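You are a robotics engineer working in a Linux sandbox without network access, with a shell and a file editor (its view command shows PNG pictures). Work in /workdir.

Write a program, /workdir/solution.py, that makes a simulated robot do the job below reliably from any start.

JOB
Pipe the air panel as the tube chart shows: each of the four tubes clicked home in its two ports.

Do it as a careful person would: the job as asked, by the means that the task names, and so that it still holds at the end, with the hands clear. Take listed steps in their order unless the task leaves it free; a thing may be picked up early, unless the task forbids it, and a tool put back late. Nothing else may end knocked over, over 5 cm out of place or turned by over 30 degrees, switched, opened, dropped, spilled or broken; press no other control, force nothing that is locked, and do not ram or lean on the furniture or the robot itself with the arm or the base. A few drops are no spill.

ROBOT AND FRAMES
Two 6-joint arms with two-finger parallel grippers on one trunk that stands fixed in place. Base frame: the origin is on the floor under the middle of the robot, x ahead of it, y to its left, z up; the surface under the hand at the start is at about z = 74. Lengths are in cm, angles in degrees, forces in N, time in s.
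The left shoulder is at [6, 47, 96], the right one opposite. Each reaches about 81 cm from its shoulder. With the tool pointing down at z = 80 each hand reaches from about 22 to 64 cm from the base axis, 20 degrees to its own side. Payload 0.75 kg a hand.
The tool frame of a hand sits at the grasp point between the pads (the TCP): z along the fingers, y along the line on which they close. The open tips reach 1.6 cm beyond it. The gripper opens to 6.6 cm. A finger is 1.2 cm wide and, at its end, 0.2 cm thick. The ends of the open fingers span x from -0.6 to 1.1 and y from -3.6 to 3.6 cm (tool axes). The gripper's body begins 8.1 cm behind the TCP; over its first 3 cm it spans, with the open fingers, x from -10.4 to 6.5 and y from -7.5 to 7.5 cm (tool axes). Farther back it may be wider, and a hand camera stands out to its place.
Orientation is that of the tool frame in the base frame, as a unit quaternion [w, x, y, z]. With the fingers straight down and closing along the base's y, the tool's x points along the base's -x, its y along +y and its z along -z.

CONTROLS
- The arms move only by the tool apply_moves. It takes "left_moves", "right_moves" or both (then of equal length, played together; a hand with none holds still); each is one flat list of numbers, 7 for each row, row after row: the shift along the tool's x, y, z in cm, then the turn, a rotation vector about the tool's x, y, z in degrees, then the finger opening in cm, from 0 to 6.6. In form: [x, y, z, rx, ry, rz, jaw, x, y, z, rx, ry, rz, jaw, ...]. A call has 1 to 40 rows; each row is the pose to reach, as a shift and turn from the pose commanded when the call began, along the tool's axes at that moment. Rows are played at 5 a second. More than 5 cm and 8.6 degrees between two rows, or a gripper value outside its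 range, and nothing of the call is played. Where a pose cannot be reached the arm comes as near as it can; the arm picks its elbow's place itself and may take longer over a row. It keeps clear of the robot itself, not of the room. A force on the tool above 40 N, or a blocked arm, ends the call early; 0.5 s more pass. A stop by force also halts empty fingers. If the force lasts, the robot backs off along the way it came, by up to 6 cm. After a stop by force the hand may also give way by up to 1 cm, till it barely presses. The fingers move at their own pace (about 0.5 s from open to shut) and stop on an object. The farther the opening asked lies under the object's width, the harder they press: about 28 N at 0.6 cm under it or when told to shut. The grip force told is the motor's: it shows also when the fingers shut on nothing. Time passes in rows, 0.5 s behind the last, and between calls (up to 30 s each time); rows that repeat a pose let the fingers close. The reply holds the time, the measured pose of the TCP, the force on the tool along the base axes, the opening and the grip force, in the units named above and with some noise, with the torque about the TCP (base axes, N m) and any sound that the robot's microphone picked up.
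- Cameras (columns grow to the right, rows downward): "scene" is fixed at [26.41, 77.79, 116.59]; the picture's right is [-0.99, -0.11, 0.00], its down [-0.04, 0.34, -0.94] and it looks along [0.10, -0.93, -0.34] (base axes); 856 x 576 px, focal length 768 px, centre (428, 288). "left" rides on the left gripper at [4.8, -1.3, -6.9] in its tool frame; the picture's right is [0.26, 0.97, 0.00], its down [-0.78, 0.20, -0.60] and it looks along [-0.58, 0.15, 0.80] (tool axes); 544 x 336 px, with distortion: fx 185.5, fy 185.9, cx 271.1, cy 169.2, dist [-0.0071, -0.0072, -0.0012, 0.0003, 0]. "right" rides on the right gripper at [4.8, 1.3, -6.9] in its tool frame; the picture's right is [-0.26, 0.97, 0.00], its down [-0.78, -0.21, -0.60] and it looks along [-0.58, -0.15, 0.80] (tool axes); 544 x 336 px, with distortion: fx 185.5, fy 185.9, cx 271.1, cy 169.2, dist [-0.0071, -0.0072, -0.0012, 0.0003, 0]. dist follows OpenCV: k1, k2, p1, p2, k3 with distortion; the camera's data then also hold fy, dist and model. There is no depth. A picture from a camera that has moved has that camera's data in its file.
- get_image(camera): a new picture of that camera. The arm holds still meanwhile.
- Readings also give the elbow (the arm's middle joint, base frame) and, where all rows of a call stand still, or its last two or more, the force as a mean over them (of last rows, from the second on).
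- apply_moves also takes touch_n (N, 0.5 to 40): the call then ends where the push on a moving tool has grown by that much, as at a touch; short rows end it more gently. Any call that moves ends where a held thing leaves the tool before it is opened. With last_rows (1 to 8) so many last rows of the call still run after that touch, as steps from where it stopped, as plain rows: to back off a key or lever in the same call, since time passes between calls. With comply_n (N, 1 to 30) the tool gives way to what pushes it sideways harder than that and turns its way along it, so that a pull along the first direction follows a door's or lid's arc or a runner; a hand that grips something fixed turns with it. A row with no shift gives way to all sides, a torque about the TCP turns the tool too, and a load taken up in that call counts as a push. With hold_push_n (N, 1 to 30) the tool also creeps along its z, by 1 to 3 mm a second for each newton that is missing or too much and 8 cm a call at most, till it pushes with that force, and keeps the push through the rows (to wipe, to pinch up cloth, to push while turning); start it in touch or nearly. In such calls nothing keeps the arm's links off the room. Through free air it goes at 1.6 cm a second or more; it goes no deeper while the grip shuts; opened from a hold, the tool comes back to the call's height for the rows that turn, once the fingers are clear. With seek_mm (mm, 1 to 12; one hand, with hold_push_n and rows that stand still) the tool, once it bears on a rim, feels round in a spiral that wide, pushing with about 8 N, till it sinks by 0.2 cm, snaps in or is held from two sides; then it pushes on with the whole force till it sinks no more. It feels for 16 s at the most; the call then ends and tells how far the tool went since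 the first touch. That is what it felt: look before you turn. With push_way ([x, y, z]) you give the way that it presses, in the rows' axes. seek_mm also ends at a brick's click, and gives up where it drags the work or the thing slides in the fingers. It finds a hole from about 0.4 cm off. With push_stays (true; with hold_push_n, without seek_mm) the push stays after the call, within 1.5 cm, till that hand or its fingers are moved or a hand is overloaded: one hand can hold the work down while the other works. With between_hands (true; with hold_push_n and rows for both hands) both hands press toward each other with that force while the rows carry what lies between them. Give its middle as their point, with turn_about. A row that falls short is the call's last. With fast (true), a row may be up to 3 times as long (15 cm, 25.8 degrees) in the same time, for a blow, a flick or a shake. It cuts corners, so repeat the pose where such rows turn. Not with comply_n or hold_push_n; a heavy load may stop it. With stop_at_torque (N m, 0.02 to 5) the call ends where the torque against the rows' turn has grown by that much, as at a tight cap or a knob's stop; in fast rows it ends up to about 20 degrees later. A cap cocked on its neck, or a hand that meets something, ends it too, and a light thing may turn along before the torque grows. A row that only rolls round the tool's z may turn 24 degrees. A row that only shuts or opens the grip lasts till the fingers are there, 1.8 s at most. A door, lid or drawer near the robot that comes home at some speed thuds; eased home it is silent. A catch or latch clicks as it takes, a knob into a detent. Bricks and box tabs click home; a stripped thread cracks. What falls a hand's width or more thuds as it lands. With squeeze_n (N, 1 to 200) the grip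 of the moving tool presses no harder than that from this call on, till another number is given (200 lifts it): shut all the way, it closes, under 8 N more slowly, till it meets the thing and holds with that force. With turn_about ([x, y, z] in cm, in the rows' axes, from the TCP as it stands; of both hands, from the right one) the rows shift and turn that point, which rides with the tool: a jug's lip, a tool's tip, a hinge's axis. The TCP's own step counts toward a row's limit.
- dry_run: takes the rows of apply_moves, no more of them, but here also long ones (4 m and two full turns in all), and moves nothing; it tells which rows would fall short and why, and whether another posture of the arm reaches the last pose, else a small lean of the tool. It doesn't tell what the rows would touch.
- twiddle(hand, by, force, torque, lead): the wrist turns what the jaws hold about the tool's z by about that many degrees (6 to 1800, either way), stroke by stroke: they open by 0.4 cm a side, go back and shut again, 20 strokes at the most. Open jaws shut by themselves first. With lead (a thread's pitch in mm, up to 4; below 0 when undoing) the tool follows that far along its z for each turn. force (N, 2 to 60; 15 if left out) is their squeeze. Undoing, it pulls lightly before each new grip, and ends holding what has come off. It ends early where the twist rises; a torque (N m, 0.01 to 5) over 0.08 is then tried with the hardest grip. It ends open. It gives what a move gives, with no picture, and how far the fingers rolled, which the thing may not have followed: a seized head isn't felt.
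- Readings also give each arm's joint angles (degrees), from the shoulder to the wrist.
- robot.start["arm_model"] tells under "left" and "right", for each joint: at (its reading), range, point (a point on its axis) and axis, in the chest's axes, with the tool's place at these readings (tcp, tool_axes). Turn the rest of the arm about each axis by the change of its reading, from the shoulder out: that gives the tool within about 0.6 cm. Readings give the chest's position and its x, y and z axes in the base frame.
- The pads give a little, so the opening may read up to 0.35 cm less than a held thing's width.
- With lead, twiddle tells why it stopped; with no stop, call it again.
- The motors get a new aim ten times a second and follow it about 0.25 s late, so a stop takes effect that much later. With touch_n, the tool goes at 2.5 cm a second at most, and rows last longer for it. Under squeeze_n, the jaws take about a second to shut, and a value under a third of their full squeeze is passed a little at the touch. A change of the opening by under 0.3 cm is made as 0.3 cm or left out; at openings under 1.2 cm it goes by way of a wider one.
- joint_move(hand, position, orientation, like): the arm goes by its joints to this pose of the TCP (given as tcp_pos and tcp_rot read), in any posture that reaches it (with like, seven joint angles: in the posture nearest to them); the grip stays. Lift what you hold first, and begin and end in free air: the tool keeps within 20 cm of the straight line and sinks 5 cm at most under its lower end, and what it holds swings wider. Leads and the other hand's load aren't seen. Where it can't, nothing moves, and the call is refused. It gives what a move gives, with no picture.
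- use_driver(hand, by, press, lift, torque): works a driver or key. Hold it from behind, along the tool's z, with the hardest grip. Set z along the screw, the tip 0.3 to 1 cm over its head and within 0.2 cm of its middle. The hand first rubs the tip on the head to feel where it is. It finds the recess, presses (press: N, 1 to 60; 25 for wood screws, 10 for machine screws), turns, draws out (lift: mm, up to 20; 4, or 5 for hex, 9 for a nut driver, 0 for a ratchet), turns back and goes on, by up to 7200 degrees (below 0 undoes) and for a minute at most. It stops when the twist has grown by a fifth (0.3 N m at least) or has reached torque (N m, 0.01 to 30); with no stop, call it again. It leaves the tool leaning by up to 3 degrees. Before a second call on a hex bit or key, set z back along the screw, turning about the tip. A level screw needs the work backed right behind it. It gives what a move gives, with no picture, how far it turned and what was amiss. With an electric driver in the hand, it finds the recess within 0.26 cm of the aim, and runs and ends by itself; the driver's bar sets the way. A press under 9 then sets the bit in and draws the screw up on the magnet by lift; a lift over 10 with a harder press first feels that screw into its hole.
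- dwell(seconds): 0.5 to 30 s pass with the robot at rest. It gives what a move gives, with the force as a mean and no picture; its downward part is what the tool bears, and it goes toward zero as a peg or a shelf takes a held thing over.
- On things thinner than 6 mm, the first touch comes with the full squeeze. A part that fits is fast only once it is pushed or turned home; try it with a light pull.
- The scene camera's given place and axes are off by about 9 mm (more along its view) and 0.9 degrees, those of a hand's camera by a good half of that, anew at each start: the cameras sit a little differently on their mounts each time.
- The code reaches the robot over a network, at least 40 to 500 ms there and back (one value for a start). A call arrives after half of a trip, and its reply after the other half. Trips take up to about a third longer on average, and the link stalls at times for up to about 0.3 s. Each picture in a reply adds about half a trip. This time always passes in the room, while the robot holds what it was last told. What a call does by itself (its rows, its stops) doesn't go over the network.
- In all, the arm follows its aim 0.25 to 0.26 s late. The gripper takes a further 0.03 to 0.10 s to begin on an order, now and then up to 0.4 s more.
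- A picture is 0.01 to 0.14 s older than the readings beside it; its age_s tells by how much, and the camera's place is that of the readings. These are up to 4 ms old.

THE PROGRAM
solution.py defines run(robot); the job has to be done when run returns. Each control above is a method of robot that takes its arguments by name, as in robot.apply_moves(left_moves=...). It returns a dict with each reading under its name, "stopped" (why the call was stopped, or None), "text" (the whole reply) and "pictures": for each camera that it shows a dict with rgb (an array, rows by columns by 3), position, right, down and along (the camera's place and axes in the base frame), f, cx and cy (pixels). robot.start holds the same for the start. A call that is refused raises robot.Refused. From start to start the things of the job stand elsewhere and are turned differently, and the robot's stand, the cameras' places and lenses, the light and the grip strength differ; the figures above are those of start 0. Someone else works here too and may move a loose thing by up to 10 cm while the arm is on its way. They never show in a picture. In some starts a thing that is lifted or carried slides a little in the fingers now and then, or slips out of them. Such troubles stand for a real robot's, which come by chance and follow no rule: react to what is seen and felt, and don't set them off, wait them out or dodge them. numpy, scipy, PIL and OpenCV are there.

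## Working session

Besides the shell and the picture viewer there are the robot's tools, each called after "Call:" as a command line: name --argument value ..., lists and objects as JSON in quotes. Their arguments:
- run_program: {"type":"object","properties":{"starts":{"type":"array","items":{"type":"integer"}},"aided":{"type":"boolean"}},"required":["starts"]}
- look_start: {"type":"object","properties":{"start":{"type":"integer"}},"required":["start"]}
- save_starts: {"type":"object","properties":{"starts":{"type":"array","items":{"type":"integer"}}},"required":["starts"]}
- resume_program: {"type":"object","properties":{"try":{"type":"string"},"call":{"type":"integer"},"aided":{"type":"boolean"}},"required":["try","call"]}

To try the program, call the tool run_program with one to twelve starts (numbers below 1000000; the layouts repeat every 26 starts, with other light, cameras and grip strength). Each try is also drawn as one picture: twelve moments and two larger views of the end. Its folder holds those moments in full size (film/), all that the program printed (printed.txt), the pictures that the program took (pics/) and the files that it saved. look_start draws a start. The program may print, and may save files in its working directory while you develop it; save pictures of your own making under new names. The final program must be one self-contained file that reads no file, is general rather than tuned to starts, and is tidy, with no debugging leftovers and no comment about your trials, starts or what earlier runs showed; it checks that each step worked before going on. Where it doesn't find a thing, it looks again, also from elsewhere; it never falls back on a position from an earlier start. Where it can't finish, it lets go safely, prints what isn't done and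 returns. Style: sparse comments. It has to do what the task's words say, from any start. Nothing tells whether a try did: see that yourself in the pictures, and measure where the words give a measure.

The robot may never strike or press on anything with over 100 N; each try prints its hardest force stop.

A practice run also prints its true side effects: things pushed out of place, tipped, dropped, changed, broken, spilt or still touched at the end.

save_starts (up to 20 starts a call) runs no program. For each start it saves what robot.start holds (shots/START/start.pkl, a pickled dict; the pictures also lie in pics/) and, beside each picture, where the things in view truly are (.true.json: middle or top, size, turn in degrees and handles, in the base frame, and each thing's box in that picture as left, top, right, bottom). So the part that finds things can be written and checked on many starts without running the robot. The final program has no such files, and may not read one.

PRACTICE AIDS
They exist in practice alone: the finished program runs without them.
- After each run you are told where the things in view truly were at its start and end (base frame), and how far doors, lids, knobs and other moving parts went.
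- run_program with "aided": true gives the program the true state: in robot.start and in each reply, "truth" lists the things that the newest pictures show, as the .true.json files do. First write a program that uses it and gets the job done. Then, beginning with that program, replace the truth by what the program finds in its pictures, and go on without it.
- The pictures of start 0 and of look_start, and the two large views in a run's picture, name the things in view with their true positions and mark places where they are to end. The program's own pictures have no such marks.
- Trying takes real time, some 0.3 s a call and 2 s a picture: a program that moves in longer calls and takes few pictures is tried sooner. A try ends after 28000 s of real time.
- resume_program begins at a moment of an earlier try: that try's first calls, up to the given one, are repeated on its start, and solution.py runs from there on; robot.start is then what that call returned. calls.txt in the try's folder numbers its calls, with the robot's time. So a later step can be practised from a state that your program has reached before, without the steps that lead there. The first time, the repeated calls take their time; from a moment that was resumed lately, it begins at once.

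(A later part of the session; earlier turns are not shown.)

```bash
cd /workdir; cat src/i_job.py
```

```text
FINGER_HEEL = np.array([0.82, 0, 1.64])
# Ahead, aside (cm) and push (N).
NUDGES = [(0, 0, 5), (-0.15, 0, 5), (0.15, 0, 5), (0, 0.1, 6), (0, -0.1, 6), (0, 0, 8)]
# Where the right hand looks from, the left one mirroring it: place, azimuth and lean.
SURVEYS = [(30, 16, 102, 0, 0), (34, 24, 100, 35, 0), (30, 17, 100, 0, 20), (49, 27, 99, 80, 0), (26, 22, 98, -20, 0), (42, 20, 101, 20, -10)]
LOOKOUTS = [(30, 17, 101, 0, 20), (34, 24, 101, 35, 0), (30, 14, 101, 10, 20), (26, 22, 101, -20, 10), (26, 30, 108, 20, 20), (30, 16, 102, 0, 0)]


class Job:
    def __init__(self, robot):
        self.robot, self.rng = robot, np.random.default_rng(0)
        self.arms = [Arm(robot, side) for side in ('left', 'right')]
        self.panel, self.clicked, self.misled = None, set(), []
        self.presses, self.shifts = collections.Counter(), collections.Counter()

    def locate(self):
        """Finds the panel, from other places if need be. Returns the pictures that showed it."""
        pictures = self.robot.start['pictures']
        for x, y, z, azimuth, lean in LOOKOUTS:
            scene, *views = (View(pictures[name]) for name in ('scene', 'left', 'right'))
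            if self.take_bearings(scene, views):
                self.planner = Planner(self.panel, self.arms, scene.p)
                return [scene.moved(self.scene_error), *views]
            for arm in self.arms:
                arm.play(route(arm, [(np.array([x, -y * arm.sign, z]), tool_axes(azimuth * arm.sign, lean))]))
            pictures = {name: self.robot.get_image(camera=name)['pictures'][name] for name in pictures}
        raise Trouble('the panel was not found')

    def take_bearings(self, scene, views):
        """Finds the panel, and the errors of the cameras and of the arms. Tells whether the pictures sufficed."""
        for arm, view in zip(self.arms, views):
            arm.calibrate(view, self.rng)
        if not all(arm.mount for arm in self.arms):
            return False
        views = [arm.place(view) for arm, view in zip(self.arms, views)]
        self.panel, self.scene_error = find_panel(scene, [scene, *views], self.rng)
        shifts = []
        for arm, view in zip(self.arms, views):
            probe = copy.copy(arm)
            probe.spread = arm.spread + np.diag([0] * 6 + [2, 2, 0])
            if not self.panel or probe.register(view, self.panel, self.rng, 6) < 60:
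                return False
            shifts.append((probe.p - arm.p) * [1, 1, 0])
        self.panel.origin -= np.mean(shifts, 0)
        self.scene_error[:3] -= np.mean(shifts, 0)
        for arm, view in zip(self.arms, views):
            arm.register(arm.place(view), self.panel, self.rng, 8)
            note('init', arm.side, arm.good, arm.p - arm.read_p, arm.share[0])
        note('panel', self.panel.origin, np.degrees(self.panel.R[1, 0]), self.scene_error, self.panel.good, *shifts)
        return True

    def scene(self):
        return View(self.robot.get_image(camera='scene')['pictures']['scene']).moved(self.scene_error)

    def look(self, arm):
        view = arm.picture()
        p = arm.p  # DEV
        arm.register(view, self.panel, self.rng)
        note('  look', arm.side, arm.good, arm.p - p)
        return view

    def travel(self, arm, arrivals, heights, tubes):
        """Goes by the safest of several paths: up, away from the panel, across, and through one of these lists of stops."""
        paths, shifts = [], [np.zeros(3)]
        if arm.p[2] < 95:
            back = -unit(arm.R[:, 2] * [1, 1, 0])
            shifts += [np.array([min(self.panel.origin[0] - 17 - arm.p[0], -3), 0, 0]), 9 * back]
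            shifts += [] if arm.held else [2 * back + side * np.cross(UP, back) for side in (-9, 9)]
        for height, shift, stops in itertools.product(heights, shifts, arrivals):
            low, high = (arm.p + UP * max(z - arm.p[2], 0) for z in (85.5, height))
            over = stops[0][0] + UP * max(height - stops[0][0][2], 0)
            poses = route(arm, [(low, arm.R), (low + shift, arm.R), (high + shift, arm.R), (over, stops[0][1]), *stops])
            if poses:
                paths.append((self.planner.path_cost(arm, poses, tubes), poses))
        paths.sort(key=lambda path: path[0])
        if not paths:
            raise Trouble('out of reach')
        note('  path', np.array([path[0] for path in paths[:6]]), len(paths[0][1]))
        arm.go(next((poses for cost, poses in paths if cost < paths[0][0] + 10 and arm.can(poses)), paths[0][1]))

    def aside(self, arm):
        return np.array([26.0, -36 * arm.sign, 112]), tool_axes(20 * arm.sign, 0)

    def overlook(self, variant):
        """Takes both hands up over the bench, open."""
        x, y, z, azimuth, lean = SURVEYS[variant % len(SURVEYS)]
        for arm in sorted(self.arms, key=lambda a: a.p[2]):
            pose = np.array([x, 0.5 * self.panel.origin[1] - y * arm.sign, z]), tool_axes(azimuth * arm.sign, lean)
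            for _ in range(4):
                snags = len(arm.snags)
                try:
                    self.travel(arm, [[pose]], (94, 99), self.planner.tubes())
                    if arm.jaw < OPEN:
                        arm.grip(OPEN, 1)
                    arm.snags = []
                    break
                except Trouble:
                    note('!!!! trouble overlook', sys.exc_info()[1])
                    if len(arm.snags) == snags:
                        self.withdraw(arm)
            if not arm.aim_known:
                arm.restate_aim()

    def survey(self, variant):
        self.overlook(variant)
        return [self.scene()] + [self.look(arm) for arm in self.arms]

    def missed(self, port, views):
        """Whether more pictures show the port's collar with nothing over it than show its plug."""
        colour, votes = self.panel.filled[port], 0
        X = np.array([self.panel.seated(port, colour).at(t) for t in np.linspace(-0.9, 0.7, 6)])
        collar = cylinder(self.panel.port(port, COLLAR_FOOT), self.panel.port(port), 0.8 * COLLAR_R)
        for view in views:
            if view.shows(X).all():
                shares = {c: sample(view.share(c), view.project(X)).mean() for c in CHART}
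                bare = sum(shares.values()) < 0.15 and sample(view.share('blue'), view.project(collar)).max() > 0.3
                votes += int(bare) - int(shares[colour] > 0.7)
        if votes >= 0: note('  seat', port, votes)  # DEV
        return votes > 0

    def inspect(self, views):
        """Checks that the plugs still stand in their ports; from more sides if one is missed or was heard to pop out."""
        filled = self.panel.filled
        if any(arm.pops for arm in self.arms) or any(self.missed(port, views) for port in filled):
            views = self.survey(1)[1:] + self.survey(2) + views[1:]
            lost = [port for port in filled if self.missed(port, views)]
            for port in lost:
                note('!!!! trouble gone', port)
                del filled[port]
            heights = {port: self.panel.seated(port, colour).fitted(views, firmness([0.15, 0.15, 0.5], 4), (4, 3, 2, 2)).c[2]
                       for port, colour in filled.items()}
            doubts = max(sum(arm.pops for arm in self.arms) - len(lost), 0)
            self.clicked -= {*lost, *sorted(heights, key=heights.get, reverse=True)[:doubts]}
            note('  heights', heights, doubts)
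            for arm in self.arms:
                arm.pops = 0
        return views

    def loose_plugs(self, views):
        """The plugs of each unfinished tube that are in no port. One that stands in its port counts as put there."""
        loose = {}
        for colour in CHART:
            plugs = find_plugs(self.panel, views, colour, self.rng, self.misled) if self.panel.ports(colour, False) else []
            for plug, port in itertools.product(list(plugs), self.panel.ports(colour, False)):
                if np.linalg.norm(plug.c - self.panel.port(port, HOME + 0.3)) < 1.0 and plug.a[2] < -0.8:
                    self.panel.filled[port] = colour
                    plugs.remove(plug)
            if self.panel.ports(colour, False):
                loose[colour] = plugs[:len(self.panel.ports(colour, False))]
                note('found', colour, *[(p.c, p.a, round(p.cover, 2)) for p in loose[colour]])
        return loose

    def priorities(self, views, loose):
        """For each tube, how long piping it and shifting it should wait.

        A begun tube goes first, then one that lies across the panel, then those whose ports lie behind the others.
        A tube that another lies on waits till that one is off."""
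        whole = [colour for colour in loose if not self.panel.ports(colour, True)]
        pipe = {colour: (colour in whole) * (20 * (whole != list(loose)) + 15 * any(c in loose for c in GOES_BEFORE[colour])) for colour in loose}
        shift = {colour: wait + 3 * self.shifts[colour] for colour, wait in pipe.items()}
        for colour in whole:
            if self.shifts[colour] < 3 and (len(loose[colour]) < 2 or any(self.panel.local(p.c)[0] > PLATE[0] + 1 for p in loose[colour])):
                pipe[colour], shift[colour] = pipe[colour] + 25, 20 * (whole != list(loose)) - 10
        votes = covers(self.panel, views)
        pairs = [(a, b) for (a, b), n in votes.items() if {a, b} <= set(whole) and n >= votes[b, a] and self.shifts[b] < 3]
        for under, over in pairs * 2:
            shift[over] = min(shift[over], shift[under])
        for under in {under for under, _ in pairs}:
            pipe[under], shift[under] = pipe[under] + 25, shift[under] + 25
        note('prio', pipe, shift, dict(votes))
        return pipe, shift

    def choose(self, views, loose):
        """The best next thing to do with one of the loose plugs."""
        self.planner.update(views, loose)
        pipe, shift = self.priorities(views, loose)
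        options = [(pipe[c], self.planner.direct, c) for c in loose] + [(shift[c] + 3, self.planner.relays, c) for c in loose]
        plans = []
        for wait, ways, colour in sorted(options, key=lambda option: option[0]):
            if all(plan.cost > wait + (5 if ways == self.planner.relays else 1) for plan in plans):
                plans += [plan._replace(cost=plan.cost + wait) for plan in ways(loose[colour])]
        for plan in sorted(plans, key=lambda plan: plan.cost)[:30]:
            p, R = grip_pose(plan.plug.moved(-plan.back), plan.slant, plan.side, BITE)
            if plan.arm.can(route(plan.arm, [(p + [-0.7, 0, 6], R), (p - [0.7, 0, 0], R)]) or [plan.arm.aim]):
                return plan
        return None

    def pick(self, plan):
        """Takes a plug by its body, or by its tube, and lifts it."""
        _, arm, plug, slant, side, _, back = plan
        bite, way = self.planner.bite(plug.moved(-back), slant, side, 1.3 if back else BITE), approach(slant)
        p, R = grip_pose(plug.moved(-back), slant, side, bite)
        arm.jaw = 4.0
        self.travel(arm, [[(p - 5.5 * R @ way, R)]], (93, 99), self.planner.tubes(plug.colour, plug.moved(-back)))
        for spread in (1.3, 0.6, 0.6, 0.6, 0.6):
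            plug = find_again(plug, self.look(arm), self.rng, spread)
            if plug is None:
                self.misled.append(plan.plug)
                raise Trouble('the plug is not where it was')
            p, R = grip_pose(plug.moved(-back), slant, side, bite)
            off = R.T @ (p - arm.p) - 2.2 * way
            note('  plug', plug.c, plug.a, plug.cover, 'off', off, np.degrees(rotvec(R @ arm.R.T)))
            if np.linalg.norm(off) < 0.8 and np.linalg.norm(rotvec(R @ arm.R.T)) < 0.1:
                break
            if not self.planner.allows(arm, p + max(plan.plug.c[2] - plug.c[2], 0) * UP, R):
                raise Trouble('the plug cannot be taken this way')
            arm.jaw = GAPE
            arm.steer(p - 2.2 * R @ way, R)
        else:
            raise Trouble('the hand did not settle at the plug')
        point, goal, way = grip_point(slant, bite), plug.at(-back), R @ way
        if abs(off[1]) > 0.2:
            arm.creep(point, goal - 1.9 * way)
        arm.steer(p - 0.5 * way, R)
        note('  down', arm.at(point) - goal)
        if (goal - arm.at(point)) @ way > 1.1:
            raise Trouble('something is in the way of the fingers')
        if bite < BITE:
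            arm.creep(point, goal + 0.05 * UP, 2.0)
        else:
            arm.creep(point, goal)
        note('  down', arm.at(point) - goal, arm.force)
        arm.grip(0)
        note('  grip', arm.opening)
        if arm.holds() != ('tube' if back else 'plug'):
            raise Trouble('the fingers missed the plug')
        arm.held = Plug(plug.colour, arm.R.T @ (plug.c - arm.p) * [1, 0, 1], arm.R.T @ plug.a * [1, 0, 1])
        arm.steer(arm.p - way + 2 * UP, arm.R)
        if not back:
            self.check_hold(arm, [self.look(arm)])

    def check_hold(self, arm, views, steady=False):
        """Brings the knowledge of how the plug lies in the hand up to date; steady, it has hardly moved since the last look."""
        if arm.holds() != 'plug':
            arm.held = arm.held.moved(2)
            raise Trouble('the plug left the fingers')
        held, views = arm.held, [arm.on_held(view) for view in views]
        wide, reaches = firmness([0.5, 0.05, 0.5], [2, 10, 2]), (9, 6, 4, 3, 2, 2)
        free = held.fitted(views[:1], wide, reaches)
        if free.cover < 0.55:
            slid = [Plug(held.colour, held.at(along), rot([0, turn, 0]) @ held.a).fitted(views[:1], wide, reaches)
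                    for along in (-1, 0, 1) for turn in (-0.45, 0, 0.45)]
            free = max([free] + slid, key=lambda f: f.cover + 0.15 * (f is free))
        if free.cover < 0.22:
            raise Trouble('the plug is not well held')
        # The hand's own camera tells little of how far off the plug is and how it slants.
        shift, turn, surprise = (0.1, 3.5, 25) if steady else (0.25, 5, 10)
        sight = unit(free.c - views[0].p)
        starts = (held, Plug(held.colour, free.c - (free.c - held.c) @ sight * sight, held.a), free)
        fits = [start.fitted(views, firmness([shift, 0.05, shift], [1.5, turn, 1.5]), (4, 3, 2, 2, 2), (0.15, 1.5)[:len(views)]) for start in starts]
        arm.held = fit = max(fits, key=lambda f: f.agreed[0] + 1.5 * sum(f.agreed[1:])
                             - min(((f.c - held.c) @ sight / shift) ** 2 + ((f.slant() - held.slant()) / turn) ** 2, surprise))
        fit.spread = 0.1 if sum(fit.agreed[1:]) >= 14 else 0.2
        note('  held', fit.c, fit.slant(), fit.agreed, 'free', free.c, free.slant(), free.cover, arm.opening)
        dev_truth(self, arm, arm.held)  # DEV

    @staticmethod
    def check_grip(held):
        """Whether the plug lies in the fingers well enough to be put in a port."""
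        slide = held.c - grip_point(held.slant(), BITE)
        along, bite = slide @ held.a, BITE + slide @ np.cross(np.eye(3)[1], held.a)
        if not (36 < held.slant() < 84 and -0.7 < along < 0.9 and bite > 0.3 - held.spread):
            note('  along', along, 'bite', bite)
            raise Trouble('the plug has slid in the fingers')

    def hoist(self, arm):
        """Lifts a loose tube by its held plug till it hangs free."""
        x, y, z = arm.R @ arm.held.a
        way = unit([x + abs(z) / 2, y, 0])
        for back in (1, 0.6, 0.3, 0, -0.4):
            poses = route(arm, [(np.r_[(arm.p - back * b * way)[:2], z], arm.R) for b, z in ((3, 88), (10, 99), (15, HANG))])
            if poses and arm.can(poses):
                note('  hoist', back)
                arm.go(poses)
                break
        if arm.holds() == 'plug':
            with contextlib.suppress(Trouble):
                self.check_hold(arm, [self.look(arm)])

    def lay(self, arm):
        """Lays the held plug on the table, and a loose tube straight behind it."""
        if not self.panel.ports(arm.held.colour, True):
            self.hoist(arm)
        stops = self.planner.rest(arm, arm.held, arm.p)[1]
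        if stops is None:
            raise Trouble('there is no place to lay the plug')
        p, R = stops[-1][0] - 2.3 * UP, stops[-1][1]
        note('lay', p, R @ arm.held.a)
        self.planner.used.append(p)
        self.travel(arm, [stops], (max(stops[0][0][2], 85), 90)[:1 + (len(stops) == 1)], self.planner.tubes(arm.held.colour))
        self.look(arm)
        arm.steer(p, R)
        arm.release()
        self.withdraw(arm)

    def insert(self, arm, port):
        """Feels the held plug's stem into the port, as far as it goes without force."""
        self.check_grip(arm.held)
        azimuth = self.planner.place(arm, arm.held, port, trail(arm.R @ arm.held.a))[1]
        note('insert', port, azimuth)
        if azimuth is None:
            raise Trouble('the port cannot be reached with this grip')
        mouth, tries, turns, steady = self.panel.port(port), [], 0, False
        p, R = upright_pose(arm.held, azimuth, mouth + 2.5 * UP)
        gates = [[(p - back * heading(azimuth) + rise * UP, R), (p + 1.5 * UP, R), (p, R)] for back, rise in ((7, 2.5), (13, 3.5))]
        self.travel(arm, gates, (85, 91), self.planner.tubes(arm.held.colour))
        while len(tries) < 8 and turns < 9:
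            self.check_hold(arm, [self.look(arm), self.scene()], steady)
            held, tip = arm.held, arm.held.at(TIP)
            tilt = angle(arm.R @ held.a, -UP)
            note('  tip', arm.at(tip) - mouth, 'tilt', tilt)
            self.check_grip(held)
            if not self.planner.allows(arm, *upright_pose(held, azimuth, mouth - UP), port):
                raise Trouble('the port cannot be reached with this grip')
            if arm.at(tip)[2] > MOUTH + 1.9 or tilt > 3 + 0.5 * turns:
                arm.steer(*upright_pose(held, azimuth, mouth + 1.1 * UP))
                turns, steady = turns + 1, True
                continue
            spot = next_spot(tries, azimuth, held.spread)
            note('  spot', spot @ heading(azimuth), spot @ heading(azimuth + 90))
            steady = self.peck(arm, tip, mouth + spot, azimuth)
            off = arm.at(tip) - mouth
            tries.append((off, -1.05 < off[2] < -0.1))
            if -1.2 < off[2] < -0.55:
                self.check_hold(arm, [self.look(arm), self.scene()], steady)
                tip = arm.held.at(TIP)
                off = arm.at(tip) - mouth
                note('  in', off, angle(arm.R @ arm.held.a, -UP))
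                if off[2] < -0.55 and np.linalg.norm(off[:2]) < (0.55 if off[2] > -1 else 0.3):
                    return
            arm.creep(tip, np.r_[arm.at(tip)[:2], MOUTH + 0.6])
        raise Trouble('the stem did not go in')

    def peck(self, arm, tip, spot, azimuth):
        """Lowers the stem's tip on a spot and nudges it about under a light push while it sinks. Tells whether it kept to the spot."""
        for near in (0.06, 0.07, 0.09, 0.12):
            off = arm.at(tip) - spot
            if np.linalg.norm(off[:2]) < near and 0.05 < off[2] < 0.55:
                break
            arm.creep(tip, spot + (0.3 + 0.3 * min(np.linalg.norm(off[:2]), 1)) * UP)
            note('    at', arm.at(tip) - spot)
        arm.creep(tip, spot - 0.05 * UP, 2.5)
        centre, k = arm.at(tip), 0
        note('   peck', centre - spot, arm.force)
        for _ in range(12):
            if np.linalg.norm((arm.at(tip) - spot)[:2]) > 0.42:
                return False
            depth = MOUTH - centre[2]
            if depth > 0.88 or k >= (2 if depth > 0.66 else 3 if depth < 0.03 else len(NUDGES)):
                break
            ahead, aside, force = NUDGES[k]
            arm.creep(tip, centre + ahead * heading(azimuth) + aside * heading(azimuth + 90) - 0.15 * (depth > 0.2) * UP, force)
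            note('    in', arm.at(tip) - spot, arm.force, k)
            centre, k = (arm.at(tip), 0) if arm.at(tip)[2] < centre[2] - 0.1 else (centre, k + 1)
        return True

    def standing(self, arm, port, colour):
        """The plug in the port as the hand's camera shows it between the open fingers, or None."""
        view, home = self.look(arm), self.panel.seated(port, colour)
        fits = [Plug(colour, home.at(-rise), -UP).fitted([view], firmness([0.2, 0.2, 0.6], 6)) for rise in (0, 0.6)]
        fit = max(fits, key=lambda f: f.cover)
        note('  stands', fit.c - home.c, fit.a, fit.cover)
        return fit if fit.cover > 0.3 and np.linalg.norm((fit.at(BODY_HALF) - home.c)[:2]) < 0.6 else None

    def click(self, arm, port, colour, fresh):
        """Shuts the fingers loosely round the tube and presses on the plug's shoulder till it snaps home."""
        self.presses[port] += 1
        goal = self.panel.port(port, HOME + BODY_HALF + 0.4) + 0.08 * unit(arm.R[:, 2] * [1, 1, 0])
        # Near the end of its reach the arm gains room if the hand leans more.
        poses = [(goal + 0.9 * UP - R @ FINGER_HEEL, R) for R in arm.R @ rot(np.radians([[0, -lean, 0] for lean in (0, 6, 12)]))]
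        for attempt in range(4):
            arm.steer(*max(poses, key=lambda pose: min(arm.slack(arm.reach(*pose)), 4)))
            plug = self.standing(arm, port, colour)
            if plug is None:
                raise Trouble('the plug does not stand in the port')
            self.panel.filled[port] = colour
            self.planner.bend(colour)
            if (attempt or not fresh) and plug.c[2] < HOME + 0.25:
                self.clicked.add(port)
                return
            shoulder = np.r_[goal[:2], max(plug.c[2], HOME + 0.3) + BODY_HALF]
            for _ in range(4):
                off = shoulder + 0.55 * UP - arm.at(FINGER_HEEL)
                note('  heel', off)
                if np.linalg.norm(off[:2]) < 0.13 and off[2] < 0.25:
                    break
                arm.creep(FINGER_HEEL, shoulder + 0.55 * UP)
            arm.grip(0.55, 3)
            arm.creep(FINGER_HEEL, shoulder, 3.0)
            for force in (10, 17, 22, 26, 29):
                if arm.snapped or arm.at(FINGER_HEEL)[2] < goal[2] - 1.2:
                    break
                arm.creep(FINGER_HEEL, np.r_[goal[:2], arm.at(FINGER_HEEL)[2]], force)
                note('  press', force, arm.at(FINGER_HEEL) - goal, arm.force, arm.opening)
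            arm.creep(FINGER_HEEL, arm.at(FINGER_HEEL) + 0.3 * UP)
            arm.grip(GAPE)
            if arm.snapped:
                self.standing(arm, port, colour)  # DEV
                self.clicked.add(port)
                return
        raise Trouble('the plug did not click')

    def press_again(self, port):
        """Goes back to a plug that stands in its port but is not known to be home."""
        colour = self.panel.filled[port]
        held = in_grip(colour, SLANTS[0])
        (_, azimuth), arm = min(((self.planner.place(arm, held, port), arm) for arm in self.arms), key=lambda way: way[0][0])
        note('==== again', port, arm.side, azimuth)
        if azimuth is None:
            self.presses[port] += 1
            return
        self.make_room(arm)
        p, R = upright_pose(held, azimuth, self.panel.port(port) + 1.5 * UP)
        arm.jaw, arm.snapped = GAPE, False
        self.travel(arm, [[(p - 12 * heading(azimuth) + 3 * UP, R), (p - 4 * heading(azimuth), R)]], (93, 99), self.planner.tubes())
        self.look(arm)
        self.click(arm, port, colour, False)
        self.withdraw(arm)

    def make_room(self, arm):
        other = self.arms[arm is self.arms[0]]
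        self.travel(other, [[self.aside(other)]], (99,), self.planner.tubes())

    def withdraw(self, arm):
        """Draws the open fingers off whatever they stand round."""
        back = -arm.R @ approach(SLANTS[0])
        with noted('withdraw'):
            arm.go(route(arm, [(arm.p + 4 * back + UP, arm.R), (arm.p + 7 * back + 3 * UP, arm.R)])
                   or route(arm, [(arm.p + 3 * back + UP, arm.R)]) or route(arm, [(arm.p + 4 * UP, arm.R)]))

    def carry_out(self, plan):
        arm, colour = plan.arm, plan.plug.colour
        note('==== pipe', arm.side, colour, plan.plug.c, plan.slant, plan.side, plan.port, plan.cost, plan.back)
        self.make_room(arm)
        self.pick(plan)
        if plan.port is None:
            self.shifts[colour] += 1
            self.lay(arm)
            return
        arm.snapped = False
        self.insert(arm, plan.port)
        arm.release()
        self.click(arm, plan.port, colour, True)
        self.withdraw(arm)

    def recover(self):
        """Lays down what a hand holds, and frees the fingers."""
        for arm in self.arms:
            if arm.held and arm.holds():
                with noted('recover lay'):
                    self.lay(arm)
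            if arm.p[2] < 95 or arm.jaw < GAPE:
                with noted('recover release'):
                    arm.release()
            if arm.p[2] < 95:
                self.withdraw(arm)

    def attempt(self, plan, port):
        """Carries out a plan, or presses the plug in this port again. Returns new pictures of the bench."""
        try:
            if plan:
                self.carry_out(plan)
            else:
                self.press_again(port)
            return self.survey(0)
        except Trouble as trouble:
            note('!!!! trouble', trouble)
            print(f'{plan.plug.colour if plan else self.panel.filled[port]} tube: {trouble}')
        if plan:
            self.planner.failures.append(plan)
        else:
            self.presses[port] += 1
        self.recover()
        return self.survey(0) + self.survey(1 + len(self.planner.failures) % 2)[1:]

    def work(self):
        views, looks = self.locate(), 0
        for _ in range(90):
            if self.robot.t > CAP: break  # DEV
            views = self.inspect(views)
            loose = self.loose_plugs(views)
            unsure = [port for port in self.panel.filled if port not in self.clicked and self.presses[port] < 4]
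            if unsure:
                views, looks = self.attempt(None, unsure[0]), 0
                continue
            plan = self.choose(views, loose)
            if not loose or plan is None and looks >= 2 * len(SURVEYS):
                return
            unseen = any(len(plugs) < len(self.panel.ports(colour, False)) for colour, plugs in loose.items())
            if plan is None or looks < (len(SURVEYS) - 1 if plan.cost > 20 else 2 if plan.cost > 15 or unseen else 0):
                looks += 1
                views = self.survey(looks) + views[1:5]
            else:
                views, looks = self.attempt(plan, None), 0


def run(robot):
    job = Job(robot)
    try:
        job.work()
    except Exception as error:
        note(traceback.format_exc())
        print('Stopped:', error)
        job.recover()
    undone = [f'the {colour} plug in {port}' for colour, ports in CHART.items() for port in ports if port not in job.clicked]
    print('Not done: ' + ', '.join(undone) if undone else 'All four tubes are clicked home.')
```

```bash
cd /workdir; grep -nE '====|!!!!|snap|press|stands' runs/034_start359/notes.txt | tail -70; cat mk.sh; cat resume2.py
```

```text
9:  1 p0   0s ==== pipe right green [31.58 -2.79 74.76] 52 [0.00 0.00 -1.00] None 6.23 0
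36: 32 p8  67s ==== pipe right red [33.96 -28.48 74.76] 52 [0.00 0.00 -1.00] A 2.34 0
67: 64 p18 138s   stands [-0.10 0.04 0.66] [0.06 -0.04 -1.00] 0.81
69: 67 p18 147s   press 10 [0.01 0.09 0.10] [-0.80 -3.00 11.10] 0.57
70: 68 p18 150s   press 17 [-0.14 0.00 0.05] [0.50 1.50 13.20] 0.57
71: 69 p18 153s     ['heard: snap']
72: 69 p18 153s   press 22 [0.01 0.02 -0.42] [0.30 0.20 18.70] 0.57
74: 72 p19 158s   stands [-0.14 0.02 0.07] [0.07 -0.04 -1.00] 0.64
93: 90 p25 181s ==== pipe right red [36.77 4.67 74.76] 65 [0.00 0.00 -1.00] None 14.79 0
117:117 p32 234s ==== pipe right red [37.34 -23.96 74.76] 60 [0.00 0.00 -1.00] PUSH 7.04 0
151:151 p42 309s   stands [0.02 -0.16 0.75] [-0.01 0.09 -1.00] 0.81
153:154 p42 317s   press 10 [-0.03 -0.04 0.24] [2.30 2.10 12.40] 0.57
154:155 p42 320s   press 17 [-0.01 0.03 0.06] [-0.90 -0.20 17.20] 0.57
155:156 p42 323s   press 22 [-0.02 0.05 -0.01] [2.30 2.90 21.00] 0.57
156:157 p42 327s   press 26 [-0.04 0.04 -0.15] [8.40 6.50 24.60] 0.57
157:158 p42 330s   press 29 [-0.06 0.05 -0.25] [3.80 5.20 26.60] 0.57
159:162 p43 338s   stands [-0.06 -0.11 0.24] [0.00 0.03 -1.00] 0.69
168:172 p46 351s ==== pipe right blue [32.96 -20.40 74.76] 52 [0.00 0.00 -1.00] P 1.53 0
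204:209 p56 434s   stands [-0.05 0.07 0.61] [0.07 -0.06 -1.00] 0.81
208:214 p56 447s   press 10 [-0.15 0.05 0.20] [1.60 5.50 4.70] 0.57
209:215 p56 450s     ['heard: snap']
210:215 p56 450s   press 17 [-0.03 0.04 -0.39] [1.60 2.30 14.30] 0.57
212:218 p57 455s   stands [-0.22 0.07 -0.12] [0.10 -0.02 -1.00] 0.69
221:228 p60 466s ==== pipe left blue [35.94 12.98 75.98] 52 [0.59 -0.26 -0.76] AIR 1.27 0
254:261 p70 532s   stands [-0.04 0.19 0.63] [0.02 -0.07 -1.00] 0.75
256:264 p70 541s   press 10 [-0.11 -0.04 0.20] [3.30 -1.50 5.90] 0.57
257:265 p70 544s     ['heard: snap']
258:265 p70 544s   press 17 [0.03 0.00 -0.40] [-1.30 0.70 14.00] 0.57
260:268 p71 548s   stands [-0.11 0.24 -0.04] [0.02 -0.03 -1.00] 0.71
269:282 p74 562s ==== pipe left yellow [30.19 15.82 74.76] 60 [0.00 0.00 -1.00] PEDAL 2.39 0
301:314 p84 638s   stands [-0.10 -0.05 0.68] [0.04 0.03 -1.00] 0.66
304:318 p84 649s   press 10 [-0.04 -0.06 0.10] [-0.40 0.40 10.50] 0.57
305:319 p84 652s     ['heard: snap']
306:319 p84 652s   press 17 [-0.24 0.15 -0.41] [0.60 -1.10 16.60] 0.57
308:322 p85 656s   stands [-0.17 0.06 0.13] [0.09 -0.01 -1.00] 0.58
317:332 p88 668s ==== pipe left yellow [31.99 -4.44 75.85] 60 [0.62 0.03 -0.78] X 1.83 0
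347:362 p98 727s   stands [-0.25 0.02 0.64] [0.07 0.00 -1.00] 0.68
350:366 p98 743s   press 10 [-0.08 0.10 0.19] [2.00 -2.90 5.60] 0.57
351:367 p98 746s     ['heard: snap']
352:367 p98 746s   press 17 [0.01 -0.04 -0.41] [-0.40 1.20 16.20] 0.57
354:370 p99 750s   stands [0.02 0.01 -0.00] [-0.10 0.01 -1.00] 0.65
364:380 p102 762s ==== pipe right green [40.11 0.57 74.76] 68 [0.26 -0.00 -0.97] B 4.20 0
399:415 p112 838s   stands [-0.04 0.05 0.70] [-0.01 -0.02 -1.00] 0.86
402:419 p112 848s   press 10 [-0.09 -0.10 0.18] [1.10 1.60 8.70] 0.57
403:420 p112 851s     ['heard: snap']
404:420 p112 851s   press 17 [-0.04 -0.05 -0.41] [-0.20 0.00 13.40] 0.57
406:423 p113 856s   stands [-0.27 0.11 -0.00] [0.03 -0.01 -1.00] 0.70
415:433 p116 869s ==== pipe right green [44.86 -31.49 75.18] 60 [0.27 0.13 -0.95] PULL 3.95 0
446:464 p126 933s   stands [-0.05 -0.07 0.73] [0.00 -0.00 -1.00] 0.77
448:467 p126 941s   press 10 [0.08 -0.06 0.15] [-1.40 0.50 11.60] 0.56
449:468 p126 944s     ['heard: snap']
450:468 p126 944s   press 17 [-0.12 -0.12 -0.37] [1.10 1.40 17.30] 0.57
452:471 p127 948s   stands [-0.15 -0.17 0.09] [0.02 0.00 -1.00] 0.62
#!/bin/bash
# mk.sh exp.py [run-dir]  -> solution.py (dev build; embeds the start of that run for resumes)
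cat src/[a-x]_*.py > solution.py
if [ -n "$2" ]; then python3 - "$2" >> solution.py <<'PY'
import pickle,sys,zlib,base64
s=pickle.load(open(f'runs/{sys.argv[1]}/log.pkl','rb'))[0][2]
s['pictures'].pop('scene')
print('import zlib, base64\nSTART = zlib.decompress(base64.b64decode(%r))'%base64.b64encode(zlib.compress(pickle.dumps(s))))
PY
fi
cat $1 >> solution.py
def run(robot):
    global CAP
    now = robot.start
    class R:
        start = {**STATE['start'], **now}
        def __getattr__(self, n): return getattr(robot, n)
    log = Log(R()); CAP = now['t'] + SPAN_T; log.t = now['t']
    try:
        job = Job(log)
        job.panel = Panel(STATE['origin'], 0); job.panel.R = STATE['R']; job.panel.filled = STATE['filled']
        job.clicked, job.scene_error = STATE['clicked'], STATE['scene_error']
        for arm, s in zip(job.arms, STATE['arms']):
            arm.__dict__.update(s); arm.settle()
        job.planner = Planner(job.panel, job.arms, STATE['eye'])
        job.locate = lambda: first(job)
        job.work()
    except Exception:
        note(traceback.format_exc()); print(traceback.format_exc()[-400:])
    finally:
        log.save(); open('notes.txt', 'w').write('\n'.join(NOTES))
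        print('troubles:', [n.split('trouble ')[1][:40] for n in NOTES if '!!!!' in n][:20])
```

```bash
cd /workdir; cat src/e_arm.py; sed -n 140,165p runs/034_start359/notes.txt
```

```text
def finger(opening, side):
    """Corners of a finger's outer part, in the tool frame."""
    y = opening / 2
    return np.array([[x, side * (y + d), 1.64] for x in (-0.16, 0.82) for d in (0, 0.18)]
                    + [[x, side * (y + d), -3.0] for x in (-1.81, 1.76) for d in (0.45, 2.18)])


def finger_root(opening, side):
    y = opening / 2
    return np.array([[x, side * (y + d), z] for x, z, ds in ((-1.8, -3, (0.45, 2.2)), (1.8, -3, (0.45, 2.2)), (-3.1, -6.5, (0.6, 3.3)),
                                                             (2.5, -4.4, (0.55, 2.9)), (2.9, -5.4, (0.6, 3.2)), (2.4, -6.5, (0.6, 3.3))) for d in ds])


class Arm:
    """One arm: its kinematics, its moves, and where its tool truly is (p, R)."""
    JOINTS = [0, 1, 3, 4, 5, 6]
    STIFFNESS = np.array([150.0, 250, 235, 55, 80, 15])

    def __init__(self, robot, side):
        self.robot, self.side = robot, side
        start = robot.start
        model = start['arm_model'][side]
        self.sign = 1 if side == 'right' else -1
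        points = np.array(model['point']) @ np.array(start['chest axes']) + start['chest position']
        self.shoulder = points[1]
        self.upper = np.linalg.norm(points[3] - points[1])
        self.fore = np.linalg.norm(points[5] - points[3])
        self.hand = np.linalg.norm(np.subtract(model['tcp'], model['point'][5]))
        arm = points[3] - points[1]
        self.kink = np.degrees(np.arctan2(arm @ heading(self.sign * model['at'][0]), arm[2])) - model['at'][1]
        self.limits = np.array(model['range'])[self.JOINTS]
        self.error = np.zeros(9)
        self.spread = np.diag(np.r_[np.radians([0.6, 0.8, 1.2, 2.5, 2.5, 3.0]), 0.6, 0.6, 0.6] ** 2)
        # Middle and half width of the band, in degrees, within which friction holds each of the three big joints.
        self.band = np.array([[0, 0.35], [-0.5, 0.8], [0.2, 0.45]])
        self.band_spread = np.tile(np.diag([0.35, 0.12]) ** 2, (3, 1, 1))
        self.load, self.snapped, self.pops, self.held, self.aim_known = np.zeros(6), False, 0, None, True
        self.snags = []
        self.q = np.array(start[side + '_joint angles'])[self.JOINTS]
        self.read(start)
        self.aim, self.jaw = (self.read_p, self.read_R), OPEN
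        self.mount = None

    def forward(self, q):
        """Tool place, tool axes, and the joints' points and axes."""
        s = self.sign
        a = np.radians(q * [s, 1, 1, s, 1, s])
        Y = np.eye(3)[1]
        R1 = rot(UP * a[0])
        elbow = self.shoulder + R1 @ rot(Y * (a[1] + np.radians(self.kink))) @ UP * self.upper
        R3 = R1 @ rot(Y * (a[1] + a[2]))
        wrist = elbow + R3[:, 2] * self.fore
        R4 = R3 @ rot(UP * a[3])
        R = R4 @ rot(Y * a[4]) @ rot(UP * a[5])
        points = np.array([self.shoulder, self.shoulder, elbow, wrist, wrist, wrist])
        axes = np.array([s * UP, R1[:, 1], R1[:, 1], s * R3[:, 2], R4[:, 1], s * R[:, 2]])
        return wrist + self.hand * R[:, 2], R, points, axes

    def inverse(self, p, R):
        """Joint angles with the wrist bent as at the start, or None out of reach."""
        d = p - self.hand * R[:, 2] - self.shoulder
        span, u, f = np.linalg.norm(d), self.upper, self.fore
        if not 15 < span < u + f:
            return None
        turn = np.arctan2(d[1], d[0])
        slope = np.arctan2(np.hypot(d[0], d[1]), d[2])
        upper = slope - np.arccos((u * u + span * span - f * f) / (2 * u * span))
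        fore = slope + np.arccos((f * f + span * span - u * u) / (2 * f * span))
        W = (rot(UP * turn) @ rot([0, fore, 0])).T @ R
        wrist = [np.arctan2(W[1, 2], W[0, 2]), np.arccos(np.clip(W[2, 2], -1, 1)), np.arctan2(W[2, 1], -W[2, 0])]
        q2 = np.degrees(upper) - self.kink
        s = self.sign
        return np.array([s * np.degrees(turn), q2, np.degrees(fore) - q2, *np.degrees(wrist) * [s, 1, s]])

    def slack(self, q):
        """Degrees to the nearest joint limit or to a straight elbow or wrist."""
        if q is None:
            return -90.0
        return min(np.min(q - self.limits[:, 0]), np.min(self.limits[:, 1] - q), (q[2] - self.kink - 10) / 2, q[4] - 10)

    def lever(self, q, point):
        """Shift and turn of a point on the tool for each part of the arm's error."""
        _, _, points, axes = self.forward(q)
        return np.block([[np.cross(axes, point - points).T, np.eye(3)], [axes.T, np.zeros((3, 3))]])

    def read(self, reply):
        q = np.array(reply[self.side + '_joint angles'])[self.JOINTS]
        travel = np.abs(q - self.q)
        travel = np.minimum(travel + 0.3 * travel.max(), 50)
        self.spread += np.diag(np.r_[np.radians([0.04, 0.05, 0.06, 0.2, 0.2, 0.2]) ** 2 * (travel + 0.3), [2e-4 * travel.max()] * 3])
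        self.band_spread[:, 0, 0] += 0.002 * (travel.max() + 1)
        heard = ' '.join(line for line in reply['text'].split('\n') if line.startswith('heard'))
        self.snapped |= 'snap' in heard
        self.pops += heard.count('pop')
        self.q = q
        self.read_p = np.array(reply[self.side + '_tcp_pos'], float)
        self.read_R = Rotation.from_quat(np.roll(reply[self.side + '_tcp_rot'], -1)).as_matrix()
        self.opening = reply[self.side + '_opening']
        self.force = np.array(reply[self.side + '_ft_force'])  # DEV
        self.strained = np.linalg.norm(reply[self.side + '_ft_force']) > 18 or any(word in str(reply.get('stopped')) for word in ('force', 'blocked'))
        self.settle()

    def settle(self):
        e = self.lever(self.q, self.read_p) @ self.error
        self.p, self.R = self.read_p + e[:3], rot(e[3:]) @ self.read_R

    def as_read(self, p, R):
        """The reading at which the tool truly has this pose."""
        q = self.inverse(p, R)
        e = self.lever(self.q if q is None else q, p) @ self.error
        return p - e[:3], rot(-e[3:]) @ R

    def reach(self, p, R):
        return self.inverse(*self.as_read(p, R))

    def at(self, point):
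        return self.p + self.R @ point

    def rows(self, poses):
        p0, R0 = self.aim
        rows = [np.r_[R0.T @ (p - p0), np.degrees(rotvec(R0.T @ R)), self.jaw] for p, R in poses]
        return {self.side + '_moves': np.concatenate(rows).tolist()}

    def can(self, poses):
        """Whether the robot finds these poses in reach and clear of itself."""
        try:
            return 'fall short' not in self.robot.dry_run(**self.rows(poses[::-1][::len(poses) // 40 + 1][::-1]))['text']
        except self.robot.Refused:
            return True

    def play(self, poses, load=np.zeros(6)):
        """Commands these poses, given as readings, row by row; the last one includes this load. Tells whether all were played."""
        poses = [pose for start, end in zip([self.aim] + poses, poses) for pose in line(start, end, 4.5) or [end]]
        for first in range(0, len(poses), 40):
            chunk = poses[first:first + 40]
            try:
                reply = self.robot.apply_moves(**self.rows(chunk))
            except self.robot.Refused as refusal:
                raise Trouble(str(refusal))
            self.read(reply)
            if extra(reply): note('   ', extra(reply))  # DEV
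            self.aim, self.load = chunk[-1], load
            why = reply['stopped'] or 'out of reach' * ('out of reach' in reply['text'])
            if why:
                self.aim, self.load = (self.read_p, self.read_R), np.zeros(6)
                # A tube that slides through loosely shut fingers stops a move, too.
                if 'left the tool' in why and self.held is None:
                    return False
                self.aim_known = False
                raise Trouble(why)
        return True

    def go(self, poses):
        """A move through free air. If the hand gets caught, it minds the place and goes back a little on the way it came."""
        way = [self.aim] + poses
        try:
            self.play(poses)
        except Trouble:
            if not self.strained:
                raise
        if poses and self.strained:
            gaps = np.linalg.norm([p - self.read_p for p, _ in way], axis=1)
            k = max(gaps.argmin(), 1)
            self.snags += [p for p, _ in way[k:k + 3]]
            self.play([way[k - 1]] + [way[i] for i in itertools.takewhile(lambda i: gaps[i] < 9, range(k - 2, -1, -1))])
            raise Trouble('the hand got caught')

    def restate_aim(self):
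        """After a move that fell short, tells the robot anew which pose it is to hold."""
        p, R = self.aim
        try:
            reply = self.robot.joint_move(hand=self.side, position=p.tolist(), like=np.insert(self.q, 2, 0).tolist(),
                                          orientation=np.roll(Rotation.from_matrix(R).as_quat(), 1).tolist())
        except self.robot.Refused:
            note('restate refused')
            return
        self.read(reply)
        note('restate', extra(reply), self.read_p - p)
        self.aim_known = not reply['stopped']

    def drive(self, turn, load):
        """Turns the joints by these angles, making up for their friction, and then commands the load beyond."""
        q, now = self.inverse(self.read_p, self.read_R), self.inverse(*self.aim)
        if q is None or now is None:
            raise Trouble('out of reach')
        side = np.clip(np.where(np.abs(turn) > 0.06, turn, turn + load)[:3] / 0.06, -1, 1)
        edge = np.r_[q[:3] + self.band[:, 0] + side * self.band[:, 1], (now - self.load)[3:]]
        if self.slack(edge + turn + load) < -4:
            raise Trouble('out of reach')
        start = edge + self.load * load.any()
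        n = 4 + int(max(np.abs(turn).max() / 2, np.abs(edge - now).max()))
        path = [now + t * (start - now) for t in (0.6, 0.9)]
        path += list(path[-1] + (1 - np.linspace(1, 0, n + 1)[1:, None] ** 2) * (start + turn - path[-1]))
        path += [path[-1] + t * (edge + load - start) for t in ((0.5, 0.85, 1, 1) if load.any() else (0,))]
        free = self.play([self.forward(joints)[:2] for joints in path], load) and not load.any()
        reached = self.inverse(self.read_p, self.read_R)
        for j in np.flatnonzero((np.abs(side) == 1) & (free and reached is not None)):
            h, spread = np.array([1, side[j]]), self.band_spread[j]
            gain = spread @ h / (h @ spread @ h + 0.1 ** 2)
            self.band[j] += gain * np.clip(path[-1][j] - reached[j] - h @ self.band[j], -0.8, 0.8)
            self.band_spread[j] = spread - np.outer(gain, h @ spread)

    def steer(self, p, R):
        """A short move to a true pose."""
        q, goal = self.inverse(self.read_p, self.read_R), self.reach(p, R)
        if q is None or self.slack(goal) < -3:
            raise Trouble('out of reach')
        self.drive(goal - q, np.zeros(6))

    def creep(self, point, goal, press=0.0):
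        """Takes a point of the tool to a goal close by with the big joints alone; it presses down there with this force."""
        lever = self.lever(self.q, self.at(point))[:3, :6]
        turn = np.r_[np.linalg.solve(lever[:, :3], goal - self.at(point)), 0, 0, 0]
        self.drive(np.degrees(turn), np.degrees(lever[2] * -0.01 * press / self.STIFFNESS))

    def grip(self, jaw, rows=2):
        self.jaw = jaw
        self.play([self.aim] * rows, self.load)

    def holds(self):
        """What the shut fingers are on, by their opening."""
        return None if self.jaw or not 0.12 < self.opening < 1.6 else 'plug' if self.opening > 1.1 else 'tube'

    def release(self):
        """Eases off any push and opens the fingers."""
        self.held = None
        if self.load.any():
            self.creep(np.zeros(3), self.p, 1.0)
        self.grip(GAPE)

    def picture(self):
        """A view from the hand's camera, placed by the best knowledge of the arm."""
        return self.place(View(self.robot.get_image(camera=self.side)['pictures'][self.side]))

    def place(self, view):
        view.p, view.R = self.p + self.R @ self.mount[0], self.R @ self.mount[1]
        view.hidden = self.finger_mask(self.in_tool(view), (-1, 1))
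        return view

    def finger_mask(self, local, sides):
        mask = np.zeros(local.light.shape, np.uint8)
        for side in sides:
            for corners in (finger(self.opening, side), finger_root(self.opening, side)):
                cv2.fillConvexPoly(mask, cv2.convexHull(np.round(local.project(corners) * 4).astype(np.int32)), 1, shift=2)
        return mask.astype(np.float32)

    def in_tool(self, view):
        local = copy.copy(view)
        local.p, local.R = self.R.T @ (view.p - self.p), self.R.T @ view.R
        return local

    def on_held(self, view):
        """A view in the tool frame, with what may hide a held plug masked."""
        local = self.in_tool(view)
        local.hidden = self.finger_mask(local, (np.sign(local.p[1]),) if abs(local.p[1]) > 0.7 else ())
        return local

    def calibrate(self, view, rng):
        """Finds the camera's true place on the hand from the fingers' outlines, if the picture shows them well."""
        told = self.in_tool(view)
        fingers = [finger(self.opening, side) for side in (-1, 1)]
        X, n = (np.vstack(part) for part in zip(*(told.outline(corners, 6.0) for corners in fingers)))
        X, n = X[X[:, 2] > -2.4], n[X[:, 2] > -2.4]
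        shade = cv2.GaussianBlur(np.log(view.rgb.max(2) + 20), (0, 0), 1.5)
        shifts = rng.normal(size=(12000, 3)) * 0.7
        px = told.pixel((X - told.p - shifts[:, None]) @ told.R)
        score = np.clip(sample(shade, px + 4 * n) - sample(shade, px - 4 * n), -0.5, 0.5).mean(1)
        fits = [self.fit_mount(told, fingers, np.r_[shift, 0, 0, 0]) for shift in shifts[np.argsort(-score)[:6]]]
        e, share = max(fits, key=lambda fit: fit[1])
        self.share = share, e, [f[1] for f in fits]  # DEV
        if share > 0.6:
            self.mount = told.p + e[:3], rot(e[3:]) @ told.R

    @staticmethod
    def fit_mount(told, fingers, e):
        """The camera's error, refined from e, and the share of the fingers' outlines that then lies on edges."""
        prior = firmness(0.4, 0.35)
        for reach in (8, 5, 4, 3, 3):
            local, rows, offsets, count = told.moved(e), [], [], 0
            for corners in fingers:
                X, n = local.outline(corners, 3.0)
                X, n = X[X[:, 2] > -2.4], n[X[:, 2] > -2.4]
                offset, before, behind = find_edges(255 - told.light, local.project(X), n, reach)
                ok = (before > 160) & (255 - behind > 1.4 * (255 - before) + 10)
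                g = local.slopes(X, n)
                rows.append(np.hstack([-g, np.cross(g, X - local.p)])[ok])
                offsets.append(offset[ok])
                count += len(X)
            A, d, step = np.vstack(rows), np.concatenate(offsets), np.zeros(6)
            for _ in range(5):
                w = 0.5 / (1 + ((d - A @ step) / (0.3 * reach)) ** 2) ** 2
                step = np.linalg.solve(A.T @ (A * w[:, None]) + prior, A.T @ (w * d) - prior @ e)
            e = e + step
        return e, np.sum(np.abs(d - A @ step) < 0.9) / count

    def register(self, view, panel, rng, searches=1):
        """Corrects the arm's error by the panel in the picture. Tells how many edge points bore that out."""
        H = self.lever(self.q, view.p)
        cov = H @ self.spread @ H.T + np.linalg.inv(firmness(0.03, 0.1))
        e, info, good = max((panel.register(view, 1.5 * cov, rng) for _ in range(searches)), key=lambda fit: fit[2])
        self.good = good  # DEV
        if good < 30:
            return 0
        weight = np.linalg.inv(1.5 * cov)
        gain = 1.5 * self.spread @ H.T @ weight
        left = np.linalg.inv(info + weight)
        self.error = self.error + gain @ e
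        self.spread = self.spread + gain @ (left / 1.5 - cov) @ gain.T
        self.settle()
        self.place(view)
        return good


139 p39 283s     at [-0.01 0.01 0.35]
140 p39 286s    peck [-0.11 -0.02 -0.15] [-4.70 -3.50 3.90]
141 p39 289s     in [-0.09 -0.15 -0.43] [2.30 2.30 4.80] 0
142 p39 292s     in [-0.07 -0.16 -0.53] [-1.60 -0.40 6.20] 0
143 p39 294s     in [-0.08 -0.18 -0.74] [-2.30 -1.30 4.90] 0
144 p39 297s     in [-0.06 -0.16 -0.78] [-6.30 -2.90 8.50] 0
145 p39 300s     in [-0.08 -0.18 -0.77] [5.90 5.70 0.30] 1
146 p40 300s   look right 128 [0.03 0.01 0.05]
147 p41 300s   held [0.11 0.00 1.40] 45.73 [49, 30] free [0.02 -0.03 1.53] 48.45 0.70 1.37
147 p41 300s   in [-0.07 -0.17 -0.73] 2.09
151 p42 309s   look right 140 [-0.00 0.01 -0.03]
151 p42 309s   stands [0.02 -0.16 0.75] [-0.01 0.09 -1.00] 0.81
151 p42 309s   heel [0.01 -0.12 -0.01]
154 p42 317s   press 10 [-0.03 -0.04 0.24] [2.30 2.10 12.40] 0.57
155 p42 320s   press 17 [-0.01 0.03 0.06] [-0.90 -0.20 17.20] 0.57
156 p42 323s   press 22 [-0.02 0.05 -0.01] [2.30 2.90 21.00] 0.57
157 p42 327s   press 26 [-0.04 0.04 -0.15] [8.40 6.50 24.60] 0.57
158 p42 330s   press 29 [-0.06 0.05 -0.25] [3.80 5.20 26.60] 0.57
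162 p43 338s   look right 121 [-0.02 0.02 0.04]
162 p43 338s   stands [-0.06 -0.11 0.24] [0.00 0.03 -1.00] 0.69
163 p43 340s   path [0.72 0.75 0.84 0.87 0.87 0.87] 24
166 p43 348s   path [0.33 0.33] 11
170 p45 351s   look left 102 [0.01 -0.03 -0.00]
171 p46 351s   look right 100 [-0.33 0.15 -0.17]
171 p46 351s found green ([40.17 0.66 74.76] [0.03 1.00 -0.00] 1.81) ([41.65 -30.63 74.76] [0.09 -1.00 -0.00] 1.73)
171 p46 351s found blue ([34.99 10.90 74.76] [0.08 1.00 -0.00] 2.09) ([32.96 -20.40 74.76] [-0.02 -1.00 0.00] 1.97)
```

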